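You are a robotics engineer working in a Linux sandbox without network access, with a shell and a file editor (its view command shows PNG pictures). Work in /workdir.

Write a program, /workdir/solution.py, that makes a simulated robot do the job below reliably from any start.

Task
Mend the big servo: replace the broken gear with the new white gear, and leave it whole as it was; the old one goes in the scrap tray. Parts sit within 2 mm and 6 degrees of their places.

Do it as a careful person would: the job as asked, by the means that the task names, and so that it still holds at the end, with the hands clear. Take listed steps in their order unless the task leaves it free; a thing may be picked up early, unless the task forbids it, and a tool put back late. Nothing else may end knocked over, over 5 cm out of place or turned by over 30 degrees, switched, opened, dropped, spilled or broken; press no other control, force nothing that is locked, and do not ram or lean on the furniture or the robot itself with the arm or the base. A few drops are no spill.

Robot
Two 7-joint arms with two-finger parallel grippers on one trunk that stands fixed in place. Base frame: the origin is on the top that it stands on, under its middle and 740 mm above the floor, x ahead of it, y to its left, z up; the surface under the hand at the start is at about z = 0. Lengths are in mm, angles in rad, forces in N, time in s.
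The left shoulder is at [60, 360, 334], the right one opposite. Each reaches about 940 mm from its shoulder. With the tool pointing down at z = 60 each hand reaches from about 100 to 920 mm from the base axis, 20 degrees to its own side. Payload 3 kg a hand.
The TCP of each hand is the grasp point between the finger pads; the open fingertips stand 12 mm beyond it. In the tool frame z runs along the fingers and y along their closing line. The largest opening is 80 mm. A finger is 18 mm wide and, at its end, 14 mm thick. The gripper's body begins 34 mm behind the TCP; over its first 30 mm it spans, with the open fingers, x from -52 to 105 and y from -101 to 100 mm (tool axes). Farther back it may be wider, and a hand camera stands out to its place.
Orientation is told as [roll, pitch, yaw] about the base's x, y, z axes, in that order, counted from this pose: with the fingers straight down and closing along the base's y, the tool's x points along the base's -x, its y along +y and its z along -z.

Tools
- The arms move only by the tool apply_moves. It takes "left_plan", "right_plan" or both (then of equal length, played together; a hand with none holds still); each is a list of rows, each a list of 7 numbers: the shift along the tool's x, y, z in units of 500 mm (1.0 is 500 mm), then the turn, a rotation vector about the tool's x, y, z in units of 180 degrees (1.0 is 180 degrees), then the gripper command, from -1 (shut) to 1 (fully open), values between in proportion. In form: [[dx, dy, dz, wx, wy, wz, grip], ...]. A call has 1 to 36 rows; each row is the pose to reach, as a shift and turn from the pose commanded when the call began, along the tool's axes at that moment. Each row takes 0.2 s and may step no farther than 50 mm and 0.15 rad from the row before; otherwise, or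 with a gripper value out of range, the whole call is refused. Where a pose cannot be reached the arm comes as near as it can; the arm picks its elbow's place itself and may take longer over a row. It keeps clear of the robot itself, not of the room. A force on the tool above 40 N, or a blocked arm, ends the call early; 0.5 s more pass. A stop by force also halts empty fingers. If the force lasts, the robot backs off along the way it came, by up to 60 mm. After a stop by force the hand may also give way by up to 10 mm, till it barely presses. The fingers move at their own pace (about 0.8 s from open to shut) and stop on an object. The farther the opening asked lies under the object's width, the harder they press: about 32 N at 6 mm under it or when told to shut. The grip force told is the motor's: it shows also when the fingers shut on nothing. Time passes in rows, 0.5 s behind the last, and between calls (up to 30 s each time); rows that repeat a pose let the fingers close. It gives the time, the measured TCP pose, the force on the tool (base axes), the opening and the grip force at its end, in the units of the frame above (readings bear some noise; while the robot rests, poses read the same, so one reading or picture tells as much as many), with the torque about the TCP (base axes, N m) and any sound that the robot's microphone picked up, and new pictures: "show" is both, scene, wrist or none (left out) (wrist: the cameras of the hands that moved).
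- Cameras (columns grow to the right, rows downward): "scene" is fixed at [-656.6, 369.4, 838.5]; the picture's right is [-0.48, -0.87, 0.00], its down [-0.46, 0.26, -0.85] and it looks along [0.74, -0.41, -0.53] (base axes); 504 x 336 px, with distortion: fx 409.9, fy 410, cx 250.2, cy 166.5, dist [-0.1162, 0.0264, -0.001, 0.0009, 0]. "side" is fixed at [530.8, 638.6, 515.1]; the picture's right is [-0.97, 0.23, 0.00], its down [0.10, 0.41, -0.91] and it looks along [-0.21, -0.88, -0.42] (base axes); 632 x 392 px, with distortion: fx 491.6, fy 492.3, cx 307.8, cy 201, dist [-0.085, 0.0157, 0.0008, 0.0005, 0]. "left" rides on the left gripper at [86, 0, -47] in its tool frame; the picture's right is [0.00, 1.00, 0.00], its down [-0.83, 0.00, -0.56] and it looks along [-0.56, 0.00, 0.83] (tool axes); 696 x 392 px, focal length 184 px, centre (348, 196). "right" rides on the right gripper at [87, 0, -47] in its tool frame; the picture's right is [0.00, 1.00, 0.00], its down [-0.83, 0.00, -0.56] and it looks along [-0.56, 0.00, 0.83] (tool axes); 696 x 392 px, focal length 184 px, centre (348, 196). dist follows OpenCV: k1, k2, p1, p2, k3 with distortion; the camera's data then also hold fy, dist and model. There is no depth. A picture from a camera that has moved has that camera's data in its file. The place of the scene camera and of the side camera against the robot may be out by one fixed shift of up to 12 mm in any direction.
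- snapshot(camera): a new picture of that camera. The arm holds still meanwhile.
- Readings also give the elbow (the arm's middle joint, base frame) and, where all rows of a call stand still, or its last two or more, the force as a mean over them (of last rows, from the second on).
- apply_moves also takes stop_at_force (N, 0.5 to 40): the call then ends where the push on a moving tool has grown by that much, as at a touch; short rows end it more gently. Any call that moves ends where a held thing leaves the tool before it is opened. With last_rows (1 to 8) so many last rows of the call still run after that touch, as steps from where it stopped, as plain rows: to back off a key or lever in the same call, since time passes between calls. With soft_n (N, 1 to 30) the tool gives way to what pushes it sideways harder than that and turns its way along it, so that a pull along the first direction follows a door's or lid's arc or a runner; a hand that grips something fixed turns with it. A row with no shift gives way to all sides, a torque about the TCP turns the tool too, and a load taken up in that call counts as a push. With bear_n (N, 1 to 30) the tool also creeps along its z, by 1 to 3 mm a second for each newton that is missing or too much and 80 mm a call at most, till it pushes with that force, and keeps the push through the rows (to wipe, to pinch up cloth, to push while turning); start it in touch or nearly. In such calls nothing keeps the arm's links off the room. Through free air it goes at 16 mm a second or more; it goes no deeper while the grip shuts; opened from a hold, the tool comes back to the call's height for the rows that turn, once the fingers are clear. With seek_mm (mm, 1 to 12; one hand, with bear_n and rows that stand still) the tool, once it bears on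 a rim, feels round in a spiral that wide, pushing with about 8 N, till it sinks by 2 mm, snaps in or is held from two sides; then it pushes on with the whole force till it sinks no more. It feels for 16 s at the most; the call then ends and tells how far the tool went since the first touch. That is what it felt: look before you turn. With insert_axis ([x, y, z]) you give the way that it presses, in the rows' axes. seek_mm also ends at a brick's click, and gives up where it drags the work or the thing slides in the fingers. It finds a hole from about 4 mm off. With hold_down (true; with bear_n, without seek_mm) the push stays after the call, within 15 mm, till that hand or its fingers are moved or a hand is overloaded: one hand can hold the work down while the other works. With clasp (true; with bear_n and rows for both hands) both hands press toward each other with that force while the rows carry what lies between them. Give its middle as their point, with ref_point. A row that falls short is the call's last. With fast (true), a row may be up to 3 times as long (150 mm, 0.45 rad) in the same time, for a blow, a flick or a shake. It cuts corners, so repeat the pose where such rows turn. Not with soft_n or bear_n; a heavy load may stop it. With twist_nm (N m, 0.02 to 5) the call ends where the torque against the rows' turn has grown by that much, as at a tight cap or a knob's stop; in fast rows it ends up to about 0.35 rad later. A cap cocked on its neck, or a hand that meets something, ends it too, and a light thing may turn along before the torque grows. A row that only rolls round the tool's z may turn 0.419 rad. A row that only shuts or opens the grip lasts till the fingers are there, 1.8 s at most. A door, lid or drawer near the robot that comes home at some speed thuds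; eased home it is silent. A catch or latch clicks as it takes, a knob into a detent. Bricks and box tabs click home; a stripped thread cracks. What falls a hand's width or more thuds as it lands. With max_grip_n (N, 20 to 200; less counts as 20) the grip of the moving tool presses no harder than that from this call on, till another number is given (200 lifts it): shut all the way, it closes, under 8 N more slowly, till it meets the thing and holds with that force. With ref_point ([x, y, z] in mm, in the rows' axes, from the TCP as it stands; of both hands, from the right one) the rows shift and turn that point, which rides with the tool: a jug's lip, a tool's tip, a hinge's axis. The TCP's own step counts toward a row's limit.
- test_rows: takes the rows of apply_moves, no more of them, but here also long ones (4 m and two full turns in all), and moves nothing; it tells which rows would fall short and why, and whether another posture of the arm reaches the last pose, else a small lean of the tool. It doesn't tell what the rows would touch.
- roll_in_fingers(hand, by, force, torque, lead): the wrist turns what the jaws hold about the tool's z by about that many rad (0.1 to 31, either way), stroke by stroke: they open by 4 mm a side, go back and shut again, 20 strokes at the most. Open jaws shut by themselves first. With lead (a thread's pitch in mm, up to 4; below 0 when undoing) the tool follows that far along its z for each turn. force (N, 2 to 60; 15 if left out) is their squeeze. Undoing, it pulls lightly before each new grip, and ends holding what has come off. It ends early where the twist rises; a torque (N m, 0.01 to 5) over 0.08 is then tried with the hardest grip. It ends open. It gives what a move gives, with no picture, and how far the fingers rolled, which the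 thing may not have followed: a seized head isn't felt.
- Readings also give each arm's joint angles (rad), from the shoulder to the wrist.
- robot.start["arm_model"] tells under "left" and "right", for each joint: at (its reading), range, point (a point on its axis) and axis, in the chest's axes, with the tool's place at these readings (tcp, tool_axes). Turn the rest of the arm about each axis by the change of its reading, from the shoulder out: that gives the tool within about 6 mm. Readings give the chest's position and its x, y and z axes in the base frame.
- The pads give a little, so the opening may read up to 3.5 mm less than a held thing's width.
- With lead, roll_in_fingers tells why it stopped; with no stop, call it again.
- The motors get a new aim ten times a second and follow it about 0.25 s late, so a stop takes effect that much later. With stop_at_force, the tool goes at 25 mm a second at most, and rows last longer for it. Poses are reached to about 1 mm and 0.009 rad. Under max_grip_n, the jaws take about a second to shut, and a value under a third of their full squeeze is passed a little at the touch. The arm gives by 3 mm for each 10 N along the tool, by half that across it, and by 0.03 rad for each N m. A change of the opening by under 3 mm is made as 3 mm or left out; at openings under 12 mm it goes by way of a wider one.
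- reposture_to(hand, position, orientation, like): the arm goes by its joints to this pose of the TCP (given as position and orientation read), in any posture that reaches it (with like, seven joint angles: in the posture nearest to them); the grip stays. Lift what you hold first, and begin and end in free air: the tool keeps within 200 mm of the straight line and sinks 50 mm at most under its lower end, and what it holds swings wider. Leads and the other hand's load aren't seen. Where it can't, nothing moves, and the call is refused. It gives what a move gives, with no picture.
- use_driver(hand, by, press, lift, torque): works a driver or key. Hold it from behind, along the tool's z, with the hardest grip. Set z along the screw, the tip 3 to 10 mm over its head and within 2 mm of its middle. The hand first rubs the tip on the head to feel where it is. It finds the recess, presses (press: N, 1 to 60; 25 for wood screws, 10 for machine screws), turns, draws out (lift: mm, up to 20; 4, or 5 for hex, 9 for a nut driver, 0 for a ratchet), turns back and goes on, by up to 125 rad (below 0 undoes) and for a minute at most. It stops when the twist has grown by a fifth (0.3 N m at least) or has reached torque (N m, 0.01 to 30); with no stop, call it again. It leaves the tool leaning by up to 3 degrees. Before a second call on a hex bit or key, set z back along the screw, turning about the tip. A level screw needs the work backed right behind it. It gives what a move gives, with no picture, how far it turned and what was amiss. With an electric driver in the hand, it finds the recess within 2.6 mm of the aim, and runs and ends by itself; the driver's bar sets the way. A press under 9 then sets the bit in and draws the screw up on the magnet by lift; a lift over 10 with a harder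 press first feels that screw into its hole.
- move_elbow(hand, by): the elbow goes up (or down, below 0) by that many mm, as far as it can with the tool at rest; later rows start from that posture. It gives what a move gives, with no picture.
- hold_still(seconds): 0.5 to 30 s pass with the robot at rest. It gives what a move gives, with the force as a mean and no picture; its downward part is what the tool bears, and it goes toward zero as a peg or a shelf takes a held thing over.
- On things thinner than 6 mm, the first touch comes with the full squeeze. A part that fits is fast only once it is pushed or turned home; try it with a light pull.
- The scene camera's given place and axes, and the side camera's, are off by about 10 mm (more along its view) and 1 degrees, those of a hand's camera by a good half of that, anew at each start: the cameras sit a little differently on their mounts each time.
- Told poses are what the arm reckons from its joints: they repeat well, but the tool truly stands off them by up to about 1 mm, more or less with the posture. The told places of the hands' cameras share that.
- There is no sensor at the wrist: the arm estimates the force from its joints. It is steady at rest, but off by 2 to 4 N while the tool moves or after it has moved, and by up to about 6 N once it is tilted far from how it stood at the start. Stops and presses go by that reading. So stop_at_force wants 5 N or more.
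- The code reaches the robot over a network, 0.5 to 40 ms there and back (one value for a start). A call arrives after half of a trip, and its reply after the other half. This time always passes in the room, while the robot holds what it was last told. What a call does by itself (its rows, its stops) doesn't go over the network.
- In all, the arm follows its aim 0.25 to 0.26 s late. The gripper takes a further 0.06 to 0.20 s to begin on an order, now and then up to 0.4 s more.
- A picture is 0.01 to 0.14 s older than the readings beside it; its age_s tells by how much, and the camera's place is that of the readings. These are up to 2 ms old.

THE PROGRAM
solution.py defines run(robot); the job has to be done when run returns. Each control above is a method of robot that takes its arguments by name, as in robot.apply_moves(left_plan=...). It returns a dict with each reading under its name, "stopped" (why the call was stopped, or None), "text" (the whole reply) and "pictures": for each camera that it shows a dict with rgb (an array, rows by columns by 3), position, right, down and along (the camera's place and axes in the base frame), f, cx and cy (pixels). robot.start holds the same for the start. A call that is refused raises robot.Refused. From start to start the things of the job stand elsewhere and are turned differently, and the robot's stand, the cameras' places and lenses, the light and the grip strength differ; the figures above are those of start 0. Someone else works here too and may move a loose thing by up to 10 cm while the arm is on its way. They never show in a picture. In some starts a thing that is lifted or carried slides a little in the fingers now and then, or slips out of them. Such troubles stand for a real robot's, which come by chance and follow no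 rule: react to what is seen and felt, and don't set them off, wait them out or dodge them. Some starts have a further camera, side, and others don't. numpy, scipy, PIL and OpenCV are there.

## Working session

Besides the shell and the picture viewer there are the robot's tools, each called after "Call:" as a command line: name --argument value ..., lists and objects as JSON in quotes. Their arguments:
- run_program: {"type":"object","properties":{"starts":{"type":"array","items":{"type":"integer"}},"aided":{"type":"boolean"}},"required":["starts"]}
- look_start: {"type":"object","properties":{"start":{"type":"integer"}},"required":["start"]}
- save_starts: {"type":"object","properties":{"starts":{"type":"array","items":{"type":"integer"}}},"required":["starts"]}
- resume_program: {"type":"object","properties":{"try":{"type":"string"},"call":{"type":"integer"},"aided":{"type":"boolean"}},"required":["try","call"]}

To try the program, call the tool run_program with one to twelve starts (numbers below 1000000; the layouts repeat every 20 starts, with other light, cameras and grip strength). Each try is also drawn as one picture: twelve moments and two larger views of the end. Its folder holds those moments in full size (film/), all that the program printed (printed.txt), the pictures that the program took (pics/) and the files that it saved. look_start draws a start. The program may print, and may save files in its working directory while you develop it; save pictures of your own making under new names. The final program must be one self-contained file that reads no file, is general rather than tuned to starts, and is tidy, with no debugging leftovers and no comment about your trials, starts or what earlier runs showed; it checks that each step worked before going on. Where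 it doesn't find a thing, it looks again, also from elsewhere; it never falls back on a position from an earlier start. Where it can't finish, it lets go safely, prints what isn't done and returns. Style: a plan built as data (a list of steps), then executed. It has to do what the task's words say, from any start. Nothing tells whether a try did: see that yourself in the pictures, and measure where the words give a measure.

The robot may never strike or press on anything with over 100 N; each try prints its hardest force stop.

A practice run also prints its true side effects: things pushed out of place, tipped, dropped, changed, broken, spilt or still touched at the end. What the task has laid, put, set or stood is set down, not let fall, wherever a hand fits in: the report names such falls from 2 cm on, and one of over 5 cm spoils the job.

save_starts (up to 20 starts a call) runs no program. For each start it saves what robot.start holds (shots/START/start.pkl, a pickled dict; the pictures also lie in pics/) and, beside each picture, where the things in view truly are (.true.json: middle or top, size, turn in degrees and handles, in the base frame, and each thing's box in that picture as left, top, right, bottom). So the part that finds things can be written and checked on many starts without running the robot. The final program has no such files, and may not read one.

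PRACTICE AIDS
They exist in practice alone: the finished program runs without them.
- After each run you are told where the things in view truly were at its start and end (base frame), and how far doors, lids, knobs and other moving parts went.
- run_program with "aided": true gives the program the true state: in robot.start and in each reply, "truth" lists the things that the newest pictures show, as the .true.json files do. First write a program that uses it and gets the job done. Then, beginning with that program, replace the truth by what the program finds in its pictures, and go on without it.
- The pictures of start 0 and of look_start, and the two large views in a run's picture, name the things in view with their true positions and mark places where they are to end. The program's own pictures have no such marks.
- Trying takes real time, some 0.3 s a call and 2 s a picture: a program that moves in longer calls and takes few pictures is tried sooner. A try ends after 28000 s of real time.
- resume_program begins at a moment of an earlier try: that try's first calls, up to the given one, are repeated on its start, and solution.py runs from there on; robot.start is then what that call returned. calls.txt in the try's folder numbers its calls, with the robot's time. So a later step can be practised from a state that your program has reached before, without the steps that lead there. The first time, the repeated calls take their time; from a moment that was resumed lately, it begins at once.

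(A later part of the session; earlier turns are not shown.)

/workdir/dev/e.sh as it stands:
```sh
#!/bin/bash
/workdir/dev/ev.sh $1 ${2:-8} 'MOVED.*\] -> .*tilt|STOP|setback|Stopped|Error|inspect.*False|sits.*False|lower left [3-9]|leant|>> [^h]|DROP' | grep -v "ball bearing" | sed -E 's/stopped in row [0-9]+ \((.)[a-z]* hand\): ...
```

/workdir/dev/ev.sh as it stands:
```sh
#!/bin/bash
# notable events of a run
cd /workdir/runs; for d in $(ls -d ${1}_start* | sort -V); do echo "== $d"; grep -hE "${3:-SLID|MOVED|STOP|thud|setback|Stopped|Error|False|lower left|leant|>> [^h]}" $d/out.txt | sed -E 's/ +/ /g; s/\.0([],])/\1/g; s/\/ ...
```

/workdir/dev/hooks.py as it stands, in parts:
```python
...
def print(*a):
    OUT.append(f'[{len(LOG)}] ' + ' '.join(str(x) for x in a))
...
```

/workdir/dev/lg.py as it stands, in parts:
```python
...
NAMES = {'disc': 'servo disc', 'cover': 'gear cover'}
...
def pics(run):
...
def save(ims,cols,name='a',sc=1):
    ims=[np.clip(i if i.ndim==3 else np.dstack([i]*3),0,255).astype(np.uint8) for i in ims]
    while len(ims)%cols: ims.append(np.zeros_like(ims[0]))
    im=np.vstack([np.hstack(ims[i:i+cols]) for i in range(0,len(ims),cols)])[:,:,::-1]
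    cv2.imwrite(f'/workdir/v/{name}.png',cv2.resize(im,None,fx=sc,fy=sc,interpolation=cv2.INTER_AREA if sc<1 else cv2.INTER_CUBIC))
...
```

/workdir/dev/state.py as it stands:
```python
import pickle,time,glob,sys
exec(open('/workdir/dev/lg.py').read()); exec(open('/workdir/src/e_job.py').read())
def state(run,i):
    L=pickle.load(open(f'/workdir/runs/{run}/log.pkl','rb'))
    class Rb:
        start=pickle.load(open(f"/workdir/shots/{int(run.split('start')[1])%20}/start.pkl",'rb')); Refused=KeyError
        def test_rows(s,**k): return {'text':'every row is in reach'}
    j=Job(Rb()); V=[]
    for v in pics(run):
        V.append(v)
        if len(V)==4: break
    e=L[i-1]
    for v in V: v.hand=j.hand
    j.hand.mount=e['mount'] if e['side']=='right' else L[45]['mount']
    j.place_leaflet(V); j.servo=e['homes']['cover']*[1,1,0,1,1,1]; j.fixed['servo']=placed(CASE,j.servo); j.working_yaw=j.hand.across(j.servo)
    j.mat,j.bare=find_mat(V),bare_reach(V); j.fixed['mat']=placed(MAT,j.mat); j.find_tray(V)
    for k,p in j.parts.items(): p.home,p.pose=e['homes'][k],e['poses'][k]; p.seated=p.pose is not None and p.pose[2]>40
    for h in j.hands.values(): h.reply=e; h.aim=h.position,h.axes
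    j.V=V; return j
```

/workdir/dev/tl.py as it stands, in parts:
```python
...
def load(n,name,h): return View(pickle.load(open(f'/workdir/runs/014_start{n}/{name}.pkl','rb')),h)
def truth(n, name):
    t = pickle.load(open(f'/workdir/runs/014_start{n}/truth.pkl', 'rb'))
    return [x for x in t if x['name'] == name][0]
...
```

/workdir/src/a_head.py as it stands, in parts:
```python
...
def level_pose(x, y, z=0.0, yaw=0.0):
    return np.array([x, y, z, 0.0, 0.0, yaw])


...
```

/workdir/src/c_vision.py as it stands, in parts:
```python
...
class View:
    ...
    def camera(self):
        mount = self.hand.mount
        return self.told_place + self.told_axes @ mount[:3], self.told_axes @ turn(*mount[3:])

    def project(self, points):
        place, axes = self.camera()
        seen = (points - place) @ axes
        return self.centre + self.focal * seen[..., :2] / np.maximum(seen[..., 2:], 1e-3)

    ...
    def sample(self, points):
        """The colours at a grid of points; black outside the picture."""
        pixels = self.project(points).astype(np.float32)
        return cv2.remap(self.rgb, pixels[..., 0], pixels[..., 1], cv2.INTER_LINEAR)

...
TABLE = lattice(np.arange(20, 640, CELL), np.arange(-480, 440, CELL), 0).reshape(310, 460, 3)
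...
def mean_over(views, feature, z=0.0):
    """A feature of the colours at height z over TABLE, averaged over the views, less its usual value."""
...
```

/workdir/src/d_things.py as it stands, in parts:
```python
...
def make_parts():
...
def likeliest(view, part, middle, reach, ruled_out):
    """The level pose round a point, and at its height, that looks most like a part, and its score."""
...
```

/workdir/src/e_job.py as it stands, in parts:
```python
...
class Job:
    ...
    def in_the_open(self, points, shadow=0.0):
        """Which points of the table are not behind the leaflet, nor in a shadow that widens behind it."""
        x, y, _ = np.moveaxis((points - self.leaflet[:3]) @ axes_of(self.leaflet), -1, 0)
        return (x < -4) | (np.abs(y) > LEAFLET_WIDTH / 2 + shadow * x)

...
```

Call:
run_program --starts '[120,146,147,148,151,152,154,155,159,160,162,169]' --aided true

```text
start 120: the program ran to its end; ended at 542 s after 549 calls; force stops 0; side effects: none; picture: runs/034_start120/film.png
truly, at the start (base frame, mm): white gear middle [265.0, 83.0, 11.0], turned -77.0 degrees; gear cover middle [253.0, -50.0, 63.0], turned -90.0 degrees; servo disc middle [253.0, -67.0, 84.0], turned -90.0 degrees; scrap tray top [108.0, -111.0, 4.0], turned 113.0 degrees; servo leaflet middle [563.0, -43.0, 133.0], turned -73.0 degrees; number six rib middle [487.0, 383.0, 18.0], turned -180.0 degrees; number three rib middle [454.0, 376.0, 18.0], turned -180.0 degrees; number eight rib middle [421.0, 387.0, 18.0], turned -180.0 degrees
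truly, at the end (base frame, mm): white gear middle [253.0, -67.0, 58.0], turned -17.0 degrees; gear cover middle [253.0, -50.0, 63.0], turned -90.0 degrees; servo disc middle [253.0, -67.0, 84.0], turned -90.0 degrees; broken gear middle [108.0, -112.0, 9.0], turned 158.0 degrees; scrap tray top [108.0, -111.0, 4.0], turned 113.0 degrees; number six rib middle [487.0, 383.0, 18.0], turned -180.0 degrees; number three rib middle [454.0, 376.0, 18.0], turned -180.0 degrees
calls 435 cpu 9 setbacks 0 | [435] The servo is mended.

start 146: the program ran to its end; ended at 595 s after 622 calls; force stops 0; side effects: none; picture: runs/034_start146/film.png
truly, at the start (base frame, mm): white gear middle [257.0, 199.0, 11.0], turned -99.0 degrees; gear cover middle [253.0, 50.0, 63.0], turned -90.0 degrees; servo disc middle [253.0, 33.0, 84.0], turned -90.0 degrees; scrap tray top [273.0, -93.0, 4.0], turned -106.0 degrees; servo leaflet middle [518.0, -78.0, 133.0], turned -71.0 degrees; number six rib middle [487.0, 483.0, 18.0], turned -180.0 degrees; number three rib middle [454.0, 476.0, 18.0], turned 180.0 degrees; number eight rib middle [421.0, 487.0, 18.0], turned -180.0 degrees; number one rib middle [388.0, 471.0, 18.0], turned 180.0 degrees; number five rib middle [355.0, 480.0, 18.0], turned -180.0 degrees
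truly, at the end (base frame, mm): white gear middle [253.0, 33.0, 58.0], turned -32.0 degrees; gear cover middle [253.0, 50.0, 63.0], turned -90.0 degrees; servo disc middle [253.0, 33.0, 84.0], turned -90.0 degrees; broken gear middle [273.0, -93.0, 9.0], turned -47.0 degrees; scrap tray top [273.0, -93.0, 4.0], turned -106.0 degrees
calls 499 cpu 9 setbacks 1 | [499] The servo is mended.

start 147: the program ran to its end; ended at 623 s after 625 calls; force stops 0; side effects: none; picture: runs/034_start147/film.png
truly, at the start (base frame, mm): white gear middle [232.0, 224.0, 15.0], turned -97.0 degrees; gear cover middle [253.0, 50.0, 63.0], turned -90.0 degrees; servo disc middle [253.0, 33.0, 84.0], turned -90.0 degrees; scrap tray top [289.0, -88.0, 4.0], turned 107.0 degrees; servo leaflet middle [527.0, -9.0, 133.0], turned -87.0 degrees; scrap tray middle [289.0, -88.0, 10.0], turned 107.0 degrees; number six rib middle [487.0, 483.0, 18.0], turned -180.0 degrees; number three rib middle [454.0, 476.0, 18.0], turned -180.0 degrees; number eight rib middle [421.0, 487.0, 18.0], turned -180.0 degrees
truly, at the end (base frame, mm): white gear middle [253.0, 33.0, 58.0], turned -95.0 degrees; gear cover middle [253.0, 50.0, 63.0], turned -90.0 degrees; servo disc middle [253.0, 33.0, 84.0], turned -90.0 degrees; broken gear middle [280.0, -90.0, 9.0], turned 2.0 degrees; scrap tray top [289.0, -88.0, 4.0], turned 107.0 degrees
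calls 496 cpu 10 setbacks 0 | [496] The servo is mended.

start 148: the program ran to its end; ended at 552 s after 589 calls; force stops 0; side effects: none; picture: runs/034_start148/film.png
truly, at the start (base frame, mm): white gear middle [217.0, 238.0, 15.0], turned -92.0 degrees; gear cover middle [253.0, 50.0, 63.0], turned -90.0 degrees; servo disc middle [253.0, 33.0, 84.0], turned -90.0 degrees; scrap tray top [268.0, -113.0, 4.0], turned -163.0 degrees; servo leaflet middle [556.0, -49.0, 133.0], turned -87.0 degrees; number three rib middle [454.0, 476.0, 18.0], turned -180.0 degrees; number six rib middle [487.0, 483.0, 18.0], turned -180.0 degrees; number one rib middle [388.0, 472.0, 18.0], turned -180.0 degrees; number eight rib middle [421.0, 487.0, 18.0], turned -180.0 degrees; number five rib middle [355.0, 481.0, 18.0], turned -180.0 degrees
truly, at the end (base frame, mm): white gear middle [253.0, 33.0, 58.0], turned -91.0 degrees; gear cover middle [253.0, 50.0, 63.0], turned -90.0 degrees; servo disc middle [253.0, 33.0, 84.0], turned -90.0 degrees; broken gear middle [268.0, -113.0, 9.0], turned -74.0 degrees; scrap tray top [268.0, -113.0, 4.0], turned -163.0 degrees
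calls 470 cpu 9 setbacks 0 | [470] The servo is mended.

start 151: the program ran to its end; ended at 539 s after 561 calls; force stops 0; side effects: none; picture: runs/034_start151/film.png
truly, at the start (base frame, mm): white gear middle [254.0, 210.0, 11.0], turned -113.0 degrees; gear cover middle [253.0, 50.0, 63.0], turned -90.0 degrees; servo disc middle [253.0, 33.0, 84.0], turned -90.0 degrees; scrap tray top [317.0, -134.0, 4.0], turned -78.0 degrees; servo leaflet middle [519.0, -68.0, 133.0], turned -101.0 degrees; scrap tray middle [317.0, -134.0, 10.0], turned -78.0 degrees; number six rib middle [487.0, 483.0, 18.0], turned -180.0 degrees; number three rib middle [454.0, 476.0, 18.0], turned 180.0 degrees
truly, at the end (base frame, mm): white gear middle [253.0, 33.0, 58.0], turned -99.0 degrees; gear cover middle [253.0, 50.0, 63.0], turned -90.0 degrees; servo disc middle [253.0, 33.0, 84.0], turned -90.0 degrees; broken gear middle [317.0, -135.0, 9.0], turned -168.0 degrees; scrap tray top [317.0, -134.0, 4.0], turned -78.0 degrees
calls 440 cpu 9 setbacks 0 | [440] The servo is mended.

start 152: the program ran to its end; ended at 616 s after 619 calls; force stops 0; side effects: none; picture: runs/034_start152/film.png
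truly, at the start (base frame, mm): white gear middle [304.0, 239.0, 15.0], turned -84.0 degrees; gear cover middle [253.0, 50.0, 63.0], turned -90.0 degrees; servo disc middle [253.0, 33.0, 84.0], turned -90.0 degrees; scrap tray top [337.0, -43.0, 4.0], turned -151.0 degrees; servo leaflet middle [537.0, 100.0, 133.0], turned -95.0 degrees; scrap tray middle [337.0, -43.0, 10.0], turned -151.0 degrees; number six rib middle [487.0, 483.0, 18.0], turned -180.0 degrees; number three rib middle [454.0, 476.0, 18.0], turned -180.0 degrees; number eight rib middle [421.0, 487.0, 18.0], turned -180.0 degrees
truly, at the end (base frame, mm): white gear middle [253.0, 33.0, 58.0], turned -84.0 degrees; gear cover middle [253.0, 50.0, 63.0], turned -90.0 degrees; servo disc middle [253.0, 33.0, 84.0], turned -90.0 degrees; broken gear middle [334.0, -37.0, 9.0], turned -47.0 degrees; scrap tray top [337.0, -43.0, 4.0], turned -151.0 degrees
calls 488 cpu 10 setbacks 0 | [488] The servo is mended.

start 154: the program ran to its end; ended at 604 s after 589 calls; force stops 0; side effects: none; picture: runs/034_start154/film.png
truly, at the start (base frame, mm): white gear middle [267.0, 232.0, 11.0], turned -102.0 degrees; gear cover middle [253.0, 50.0, 63.0], turned -90.0 degrees; servo disc middle [253.0, 33.0, 84.0], turned -90.0 degrees; scrap tray top [256.0, -114.0, 4.0], turned -64.0 degrees; servo leaflet middle [509.0, 36.0, 133.0], turned -96.0 degrees; number three rib middle [454.0, 476.0, 18.0], turned 180.0 degrees; number six rib middle [487.0, 483.0, 18.0], turned -180.0 degrees; number one rib middle [388.0, 471.0, 18.0], turned 180.0 degrees; number eight rib middle [421.0, 487.0, 18.0], turned -180.0 degrees; number five rib middle [355.0,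 480.0, 18.0], turned -180.0 degrees; number nine rib middle [322.0, 489.0, 18.0], turned -180.0 degrees; number two rib middle [289.0, 474.0, 18.0], turned -180.0 degrees; number seven rib middle [256.0, 485.0, 18.0], turned -180.0 degrees
truly, at the end (base frame, mm): white gear middle [253.0, 33.0, 58.0], turned -34.0 degrees; gear cover middle [253.0, 50.0, 63.0], turned -90.0 degrees; servo disc middle [253.0, 33.0, 84.0], turned -90.0 degrees; broken gear middle [249.0, -118.0, 9.0], turned 26.0 degrees; scrap tray top [256.0, -114.0, 4.0], turned -64.0 degrees
calls 477 cpu 9 setbacks 0 | [477] The servo is mended.

start 155: the program ran to its end; ended at 602 s after 624 calls; force stops 0; side effects: none; picture: runs/034_start155/film.png
truly, at the start (base frame, mm): white gear middle [243.0, 225.0, 15.0], turned -57.0 degrees; gear cover middle [253.0, 50.0, 63.0], turned -90.0 degrees; servo disc middle [253.0, 33.0, 84.0], turned -90.0 degrees; scrap tray top [241.0, -187.0, 4.0], turned -91.0 degrees; servo leaflet middle [517.0, -39.0, 133.0], turned -101.0 degrees; number six rib middle [487.0, 483.0, 18.0], turned -180.0 degrees; number three rib middle [454.0, 476.0, 18.0], turned -180.0 degrees; number eight rib middle [421.0, 487.0, 18.0], turned -180.0 degrees; number one rib middle [388.0, 472.0, 18.0], turned -180.0 degrees
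truly, at the end (base frame, mm): white gear middle [253.0, 33.0, 58.0], turned -1.0 degrees; gear cover middle [253.0, 50.0, 63.0], turned -90.0 degrees; servo disc middle [253.0, 33.0, 84.0], turned -90.0 degrees; broken gear middle [242.0, -187.0, 9.0], turned 178.0 degrees; scrap tray top [241.0, -187.0, 4.0], turned -91.0 degrees
calls 505 cpu 11 setbacks 0 | [505] The servo is mended.

start 159: the program ran to its end; ended at 578 s after 569 calls; force stops 0; side effects: none; picture: runs/034_start159/film.png
truly, at the start (base frame, mm): white gear middle [259.0, 215.0, 11.0], turned -116.0 degrees; gear cover middle [253.0, 50.0, 63.0], turned -90.0 degrees; servo disc middle [253.0, 33.0, 84.0], turned -90.0 degrees; scrap tray top [293.0, -140.0, 4.0], turned -88.0 degrees; servo leaflet middle [526.0, -80.0, 133.0], turned -77.0 degrees; scrap tray middle [293.0, -140.0, 10.0], turned -88.0 degrees
truly, at the end (base frame, mm): white gear middle [253.0, 33.0, 58.0], turned -116.0 degrees; gear cover middle [253.0, 50.0, 63.0], turned -90.0 degrees; servo disc middle [253.0, 33.0, 84.0], turned -90.0 degrees; broken gear middle [293.0, -140.0, 9.0], turned 1.0 degrees; scrap tray top [293.0, -140.0, 4.0], turned -88.0 degrees
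calls 453 cpu 9 setbacks 0 | [453] The servo is mended.

start 160: the program ran to its end; ended at 585 s after 592 calls; force stops 0; side effects: none; picture: runs/034_start160/film.png
truly, at the start (base frame, mm): white gear middle [265.0, 83.0, 11.0], turned -77.0 degrees; gear cover middle [253.0, -50.0, 63.0], turned -90.0 degrees; servo disc middle [253.0, -67.0, 84.0], turned -90.0 degrees; scrap tray top [108.0, -111.0, 4.0], turned 113.0 degrees; servo leaflet middle [563.0, -43.0, 133.0], turned -73.0 degrees
truly, at the end (base frame, mm): white gear middle [253.0, -67.0, 58.0], turned -17.0 degrees; gear cover middle [253.0, -50.0, 63.0], turned -90.0 degrees; servo disc middle [253.0, -67.0, 84.0], turned -90.0 degrees; broken gear middle [108.0, -110.0, 9.0], turned 159.0 degrees; scrap tray top [108.0, -111.0, 4.0], turned 113.0 degrees; number six rib middle [487.0, 383.0, 18.0], turned -180.0 degrees; number three rib middle [454.0, 376.0, 18.0], turned -180.0 degrees
calls 461 cpu 11 setbacks 0 | [461] The servo is mended.

start 162: the program ran to its end; ended at 599 s after 627 calls; force stops 0; side effects: none; picture: runs/034_start162/film.png
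truly, at the start (base frame, mm): white gear middle [196.0, 133.0, 16.0], turned -105.0 degrees; gear cover middle [203.0, 0.0, 63.0], turned -90.0 degrees; servo disc middle [203.0, -17.0, 84.0], turned -90.0 degrees; scrap tray top [296.0, 29.0, 4.0], turned -60.0 degrees; servo leaflet middle [520.0, -20.0, 133.0], turned -75.0 degrees; number six rib middle [437.0, 433.0, 18.0], turned -180.0 degrees; number three rib middle [404.0, 426.0, 18.0], turned 180.0 degrees; number eight rib middle [371.0, 437.0, 18.0], turned -180.0 degrees; number one rib middle [338.0, 421.0, 18.0], turned 180.0 degrees
truly, at the end (base frame, mm): white gear middle [203.0, -17.0, 58.0], turned -106.0 degrees; gear cover middle [203.0, 0.0, 63.0], turned -90.0 degrees; servo disc middle [203.0, -17.0, 84.0], turned -90.0 degrees; broken gear middle [303.0, 33.0, 9.0], turned 29.0 degrees; scrap tray top [296.0, 29.0, 4.0], turned -61.0 degrees
calls 497 cpu 11 setbacks 0 | [497] The servo is mended.

start 169: the program ran to its end; ended at 717 s after 693 calls; force stops 0; side effects: none; picture: runs/034_start169/film.png
truly, at the start (base frame, mm): white gear middle [255.0, 143.0, 15.0], turned -65.0 degrees; gear cover middle [203.0, 0.0, 63.0], turned -90.0 degrees; servo disc middle [203.0, -17.0, 84.0], turned -90.0 degrees; scrap tray top [148.0, -212.0, 4.0], turned -78.0 degrees; servo leaflet middle [460.0, -32.0, 133.0], turned -96.0 degrees
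truly, at the end (base frame, mm): white gear middle [203.0, -17.0, 58.0], turned -66.0 degrees; gear cover middle [203.0, 0.0, 63.0], turned -90.0 degrees; servo disc middle [203.0, -17.0, 84.0], turned -90.0 degrees; broken gear middle [148.0, -213.0, 9.0], turned -138.0 degrees; scrap tray top [148.0, -212.0, 4.0], turned -78.0 degrees
calls 556 cpu 12 setbacks 1 | [556] The servo is mended.
```

```bash
cd /workdir; cp -r src old/src_034; dev/e.sh 034; grep -h "inspect disc" runs/034_*/out.txt | awk 'NR%2==1' | cut -c1-110; for d in runs/033_* runs/034_*; do grep -hE "sits (brass|output) gear True" $d/out.txt | sed -E 's/.*\| [0-9]+ (-?[0-9]+)\)/\1/' | tr '\n' ' '; echo -n "| "; done
```

```text
== 034_start146
[443] sits disc False true (253 33 79 | 0 -76)
[443] setback: the disc does not sit in its place
[446] sits disc False true (253 33 79 | 0 -76)
== 034_start151
[199] MOVED white gear [254, 210, 11] -> [332, 219, 11] tilt 0 tcp [248.2, 257.8, 61.5] put_on/fetch/locate/inspect/look_down
[203] inspect white gear False guess (253.4 210.7 6.0 | 0 0 90.3) true (332 219 6 | 0 -114)
== 034_start152
[132] MOVED servo disc [440, -240, 5] -> [537, -267, 5] tilt 0 tcp [499.9, -231.7, 58.8] take_off/locate/inspect/look_down
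[429] inspect disc False guess (440.9 -239.8 0.5 | 0 0 90.1) true (537 -267 0 | 0 -91)
== 034_start155
[40] MOVED white gear [243, 225, 15] -> [255, 198, 11] tilt 0 tcp [253, 33.1, 127.8] take_off/fetch/take
[214] inspect white gear False guess (242.2 227.2 10.2 | 20 11 90.1) true (255 198 6 | 0 -61)
== 034_start160
[43] inspect white gear False guess (57.4 276.3 8.0 | 0 0 90.2) true (265 83 6 | 0 -77)
== 034_start162
[43] inspect white gear False guess (202.6 128.6 0.0 | 0 0 90.2) true (196 133 5 | 25 -105)
== 034_start169
[334] lower left 3.5 [203.3 2.7 78.9] [0. 0.1 1.8]
[434] lower left 3.6 [203.6 1.3 77.7] [-0.6 -0.9 -0.2]
[477] MOVED servo disc [300, -100, 5] -> [280, -147, 5] tilt 0 tcp [294.3, -93.9, 65.4] put_on/fetch/take
[488] MOVED servo disc [280, -147, 5] -> [276, -150, 5] tilt 0 tcp [300.3, -99.9, 20] put_on/fetch/take/lower
[492] setback: the fingers missed the disc
[500] inspect disc False guess (300.2 -99.6 0.6 | 0 0 -1.7) true (276 -150 0 | 0 178)
[66]   inspect disc True (380.2 -139.9 0.9 | 0 0 90.2) true (381 -139 0 | 0 -90)
[70]   inspect disc True (359.3 -159.8 -0.2 | 0 0 18.3) true (360 -160 0 | 0 -162)
[450]   inspect disc True (253.1 33.1 79.2 | 0 0 103.9) true (253 33 79 | 0 -76)
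[446]   inspect disc True (139.2 140.5 0.1 | 0 0 118.6) true (140 141 0 | 0 -61)
[420]   inspect disc True (359.7 -60.1 1.2 | 0 0 90.1) true (361 -60 0 | 0 -90)
[389]   inspect disc True (139.4 140.4 0.4 | 0 0 118.8) true (141 140 0 | 0 -61)
[429]   inspect disc False guess (440.9 -239.8 0.5 | 0 0 90.1) true (537 -267 0 | 0 -91)
[71]   inspect disc True (420.0 -279.9 0.1 | 0 0 90.1) true (420 -280 0 | 0 -90)
[70]   inspect disc True (300.2 -79.8 -0.4 | 0 0 90.1) true (300 -80 0 | 0 -90)
[71]   inspect disc True (139.6 140.1 0.2 | 0 0 118.8) true (140 140 0 | 0 -61)
[80]   inspect disc True (380.7 -139.6 0.1 | 0 0 90.2) true (381 -140 0 | 0 -90)
[80]   inspect disc True (339.6 -99.9 0.1 | 0 0 89.9) true (339 -100 0 | 0 -90)
[67]   inspect disc True (300.3 -99.6 0.6 | 0 0 -1.7) true (300 -100 0 | 0 178)
[500]   inspect disc False guess (300.2 -99.6 0.6 | 0 0 -1.7) true (276 -150 0 | 0 178)
-107 -90 | -90 -79 | -90 -90 | -90 -80 | -90 -90 | -90 -78 | -90 -89 | -90 -89 | -90 -90 | -89 -90 | -45 -90 | -89 -90 | -90 -90 | -90 -96 | -90 -90 | -89 -91 | -90 -90 | -90 -90 | -90 -90 | -90 -90 | -90 -90 | -89 -89 | -90 -91 | -105 -90 | 
```

```bash
cd /workdir; cat > dev/q17.py <<'EOF'
exec(open('dev/sim.py').read())
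for run in ('034_start160','034_start120'):
    j=state(run,60); print(run,j.mat.round(2))
    L=pickle.load(open(f'runs/{run}/log.pkl','rb'))
    for i in range(32,50): 
        e=L[i-1]
        if e['call']=='snapshot': print(i,e['right_position'],'/'.join(e['stack'][:3]),e['poses']['white gear'])
V=[v for v in pics('034_start160') if 34<v.i<50 or v.i<14]
def greenness(rgb): return np.clip((rgb @ [-0.5, 1, -0.5]) / (rgb.mean(-1) + 10), -0.02, 0.1)
j=state('034_start160',60)
g=mean_over(j.V,greenness,6)
save([cv2.resize(gam(j.V[2].sample(TABLE)),(460,310)),np.dstack([g*2500+60]*3),gam(j.V[3].sample(TABLE))],3)
EOF
python3 dev/q17.py
```

```text
034_start160 [286.83 138.86   0.     0.     0.     0.  ]
33 [253.1, 20.1, 134.1] survey/learn_mount/look None
35 [286.2, 195.6, 102.8] find_new/locate/look_down [286.83213982 138.85781579   6.           0.           0.
   1.57499765]
37 [186.5, 196.2, 103.2] find_new/locate/look_down [286.83213982 138.85781579   6.           0.           0.
   1.57499765]
41 [129.3, 196.2, 87.6] find_new/locate/inspect [286.83213982 138.85781579   6.           0.           0.
   1.57499765]
43 [163.3, 253.4, 87.5] find_new/locate/inspect [286.83213982 138.85781579   6.           0.           0.
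   1.57499765]
46 [286.7, 95.7, 103.1] find_new/locate/look_down [286.83213982 138.85781579   6.           0.           0.
   1.57499765]
48 [284.9, 150.3, 65.8] find_new/locate/inspect [286.83213982 138.85781579   6.           0.           0.
   1.57499765]
034_start120 [287.22 138.46   0.     0.     0.     0.  ]
33 [252.0, 19.3, 133.9] survey/learn_mount/look None
35 [286.6, 195.7, 102.6] find_new/locate/look_down [287.21871443 138.46181537   6.           0.           0.
   1.57384466]
37 [285.9, 151.2, 66.1] find_new/locate/inspect [287.21871443 138.46181537   6.           0.           0.
   1.57384466]
39 [243.2, 151.1, 65.9] find_new/locate/inspect [287.21871443 138.46181537   6.           0.           0.
   1.57384466]
```

View /workdir/v/a.png

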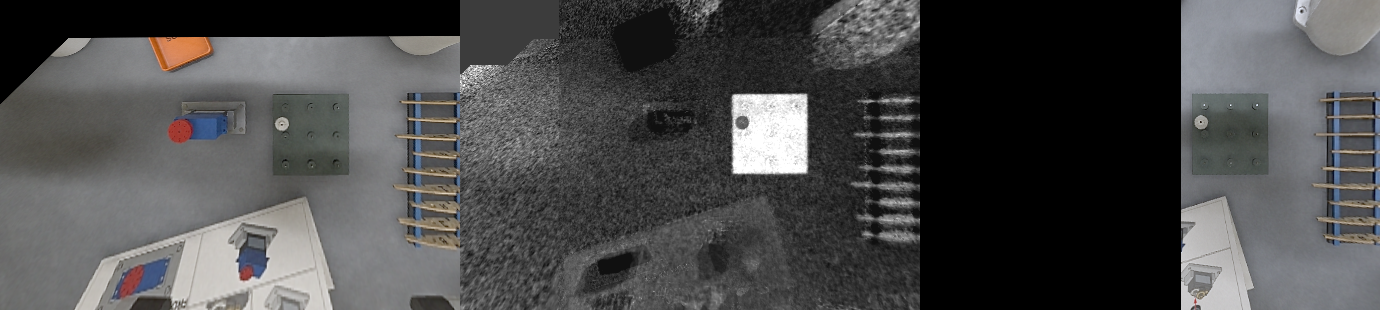

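```bash
cd /workdir; cat > dev/q17.py <<'EOF'
exec(open('dev/sim.py').read())
j=state('034_start160',34); p=j.parts['white gear']; p.pose=level_pose(286.8,138.9,6)
V=[v for v in pics('034_start160') if v.i in (35,37)]
for v,pl in zip(V,((286.8,138.9),(186.8,138.9))):
  for z in (0,8):
    s,g=likeliest(v,p,np.r_[pl,z],160,[]); print(z,round(s,2),g[:3].round(),j.in_the_open(g[:3]))
    s,g=likeliest(v,p,np.r_[265,83,z],20,[]); print('   true',round(s,2),g[:3].round())
save([gam(v.rgb) for v in V],2)
EOF
python3 dev/q17.py
```

```text
0 0.46 [264.  85.   0.] True
   true 0.46 [264.  85.   0.]
8 0.47 [193. 285.   8.] True
   true 0.38 [265.  86.   8.]
0 0.63 [ 49. 285.   0.] True
   true 0.42 [259.  99.   0.]
8 0.66 [ 57. 276.   8.] True
   true 0.4 [258. 102.   8.]
```

View /workdir/v/a.png

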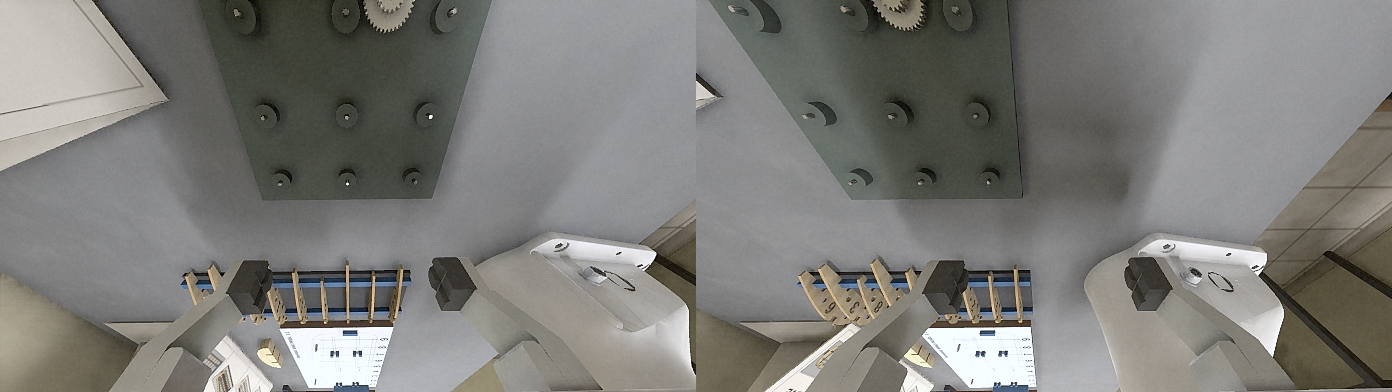

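```bash
cd /workdir; cat > dev/q17.py <<'EOF'
exec(open('dev/lg.py').read())
P=make_parts(); R={}
for d in sorted(glob.glob('runs/03[34]_start*')):
  for v in pics(d[5:]):
    c=v.camera()[0]
    if v.i<36 or not 135<c[2]<230: continue
    for n,p in P.items():
        t=v.truth.get(NAMES.get(n,n))
        if not t or t['foot_top_z'][0]>12 or t['tilt']>5: continue
        xy=np.array(t['centre'][:2])+(17*np.array([math.cos(math.radians(t['yaw'])),math.sin(math.radians(t['yaw']))]) if p.boxy else 0)
        z=t['foot_top_z'][0]; px=v.project(np.r_[xy,z+5]); sl=np.linalg.norm(xy-c[:2])/(c[2]-z)
        if not (30<px[0]<666 and 30<px[1]<240) or sl>1.2: continue
        p.pose=level_pose(0,0); s,g=likeliest(v,p,np.r_[xy,0 if z<4 else 8],8,[])
        R.setdefault((n,int(sl/0.3)),[]).append(s)
for k in sorted(R): print(k,len(R[k]),np.percentile(R[k],[0,10,50]).round(2))
EOF
python3 dev/q17.py
```

```text
('brass gear', 1) 5 [0.52 0.52 0.52]
('brass gear', 2) 16 [0.44 0.47 0.52]
('brass gear', 3) 16 [0.45 0.48 0.51]
('broken gear', 0) 98 [0.55 0.56 0.58]
('broken gear', 1) 10 [0.56 0.57 0.58]
('broken gear', 2) 8 [0.56 0.56 0.6 ]
('broken gear', 3) 2 [0.6  0.61 0.61]
('cover', 0) 6 [1.02 1.02 1.03]
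('cover', 1) 3 [0.98 0.99 1.02]
('cover', 2) 9 [0.98 1.02 1.04]
('cover', 3) 8 [1.01 1.02 1.03]
('disc', 0) 5 [0.49 0.49 0.49]
('disc', 1) 4 [0.38 0.39 0.43]
('disc', 2) 5 [0.3  0.31 0.42]
('disc', 3) 30 [0.18 0.22 0.31]
('output gear', 0) 2 [0.79 0.8  0.81]
('output gear', 2) 24 [0.07 0.08 0.27]
('output gear', 3) 21 [0.09 0.09 0.13]
('white gear', 0) 6 [0.53 0.53 0.55]
('white gear', 1) 4 [0.53 0.53 0.55]
('white gear', 2) 1 [0.53 0.53 0.53]
('white gear', 3) 1 [0.5 0.5 0.5]
```

```bash
cd /workdir && ls && wc -l src/*.py && cat dev/build.sh
```

```text
__pycache__
dev
old
pics
runs
shots
solution.py
src
start0
v
   83 src/a_head.py
  268 src/b_hand.py
  248 src/c_vision.py
  175 src/d_things.py
  547 src/e_job.py
 1321 total
#!/bin/bash
cd /workdir; cat src/[a-z]_*.py "$@" > solution.py; python3 -m py_compile solution.py && wc -l solution.py
```

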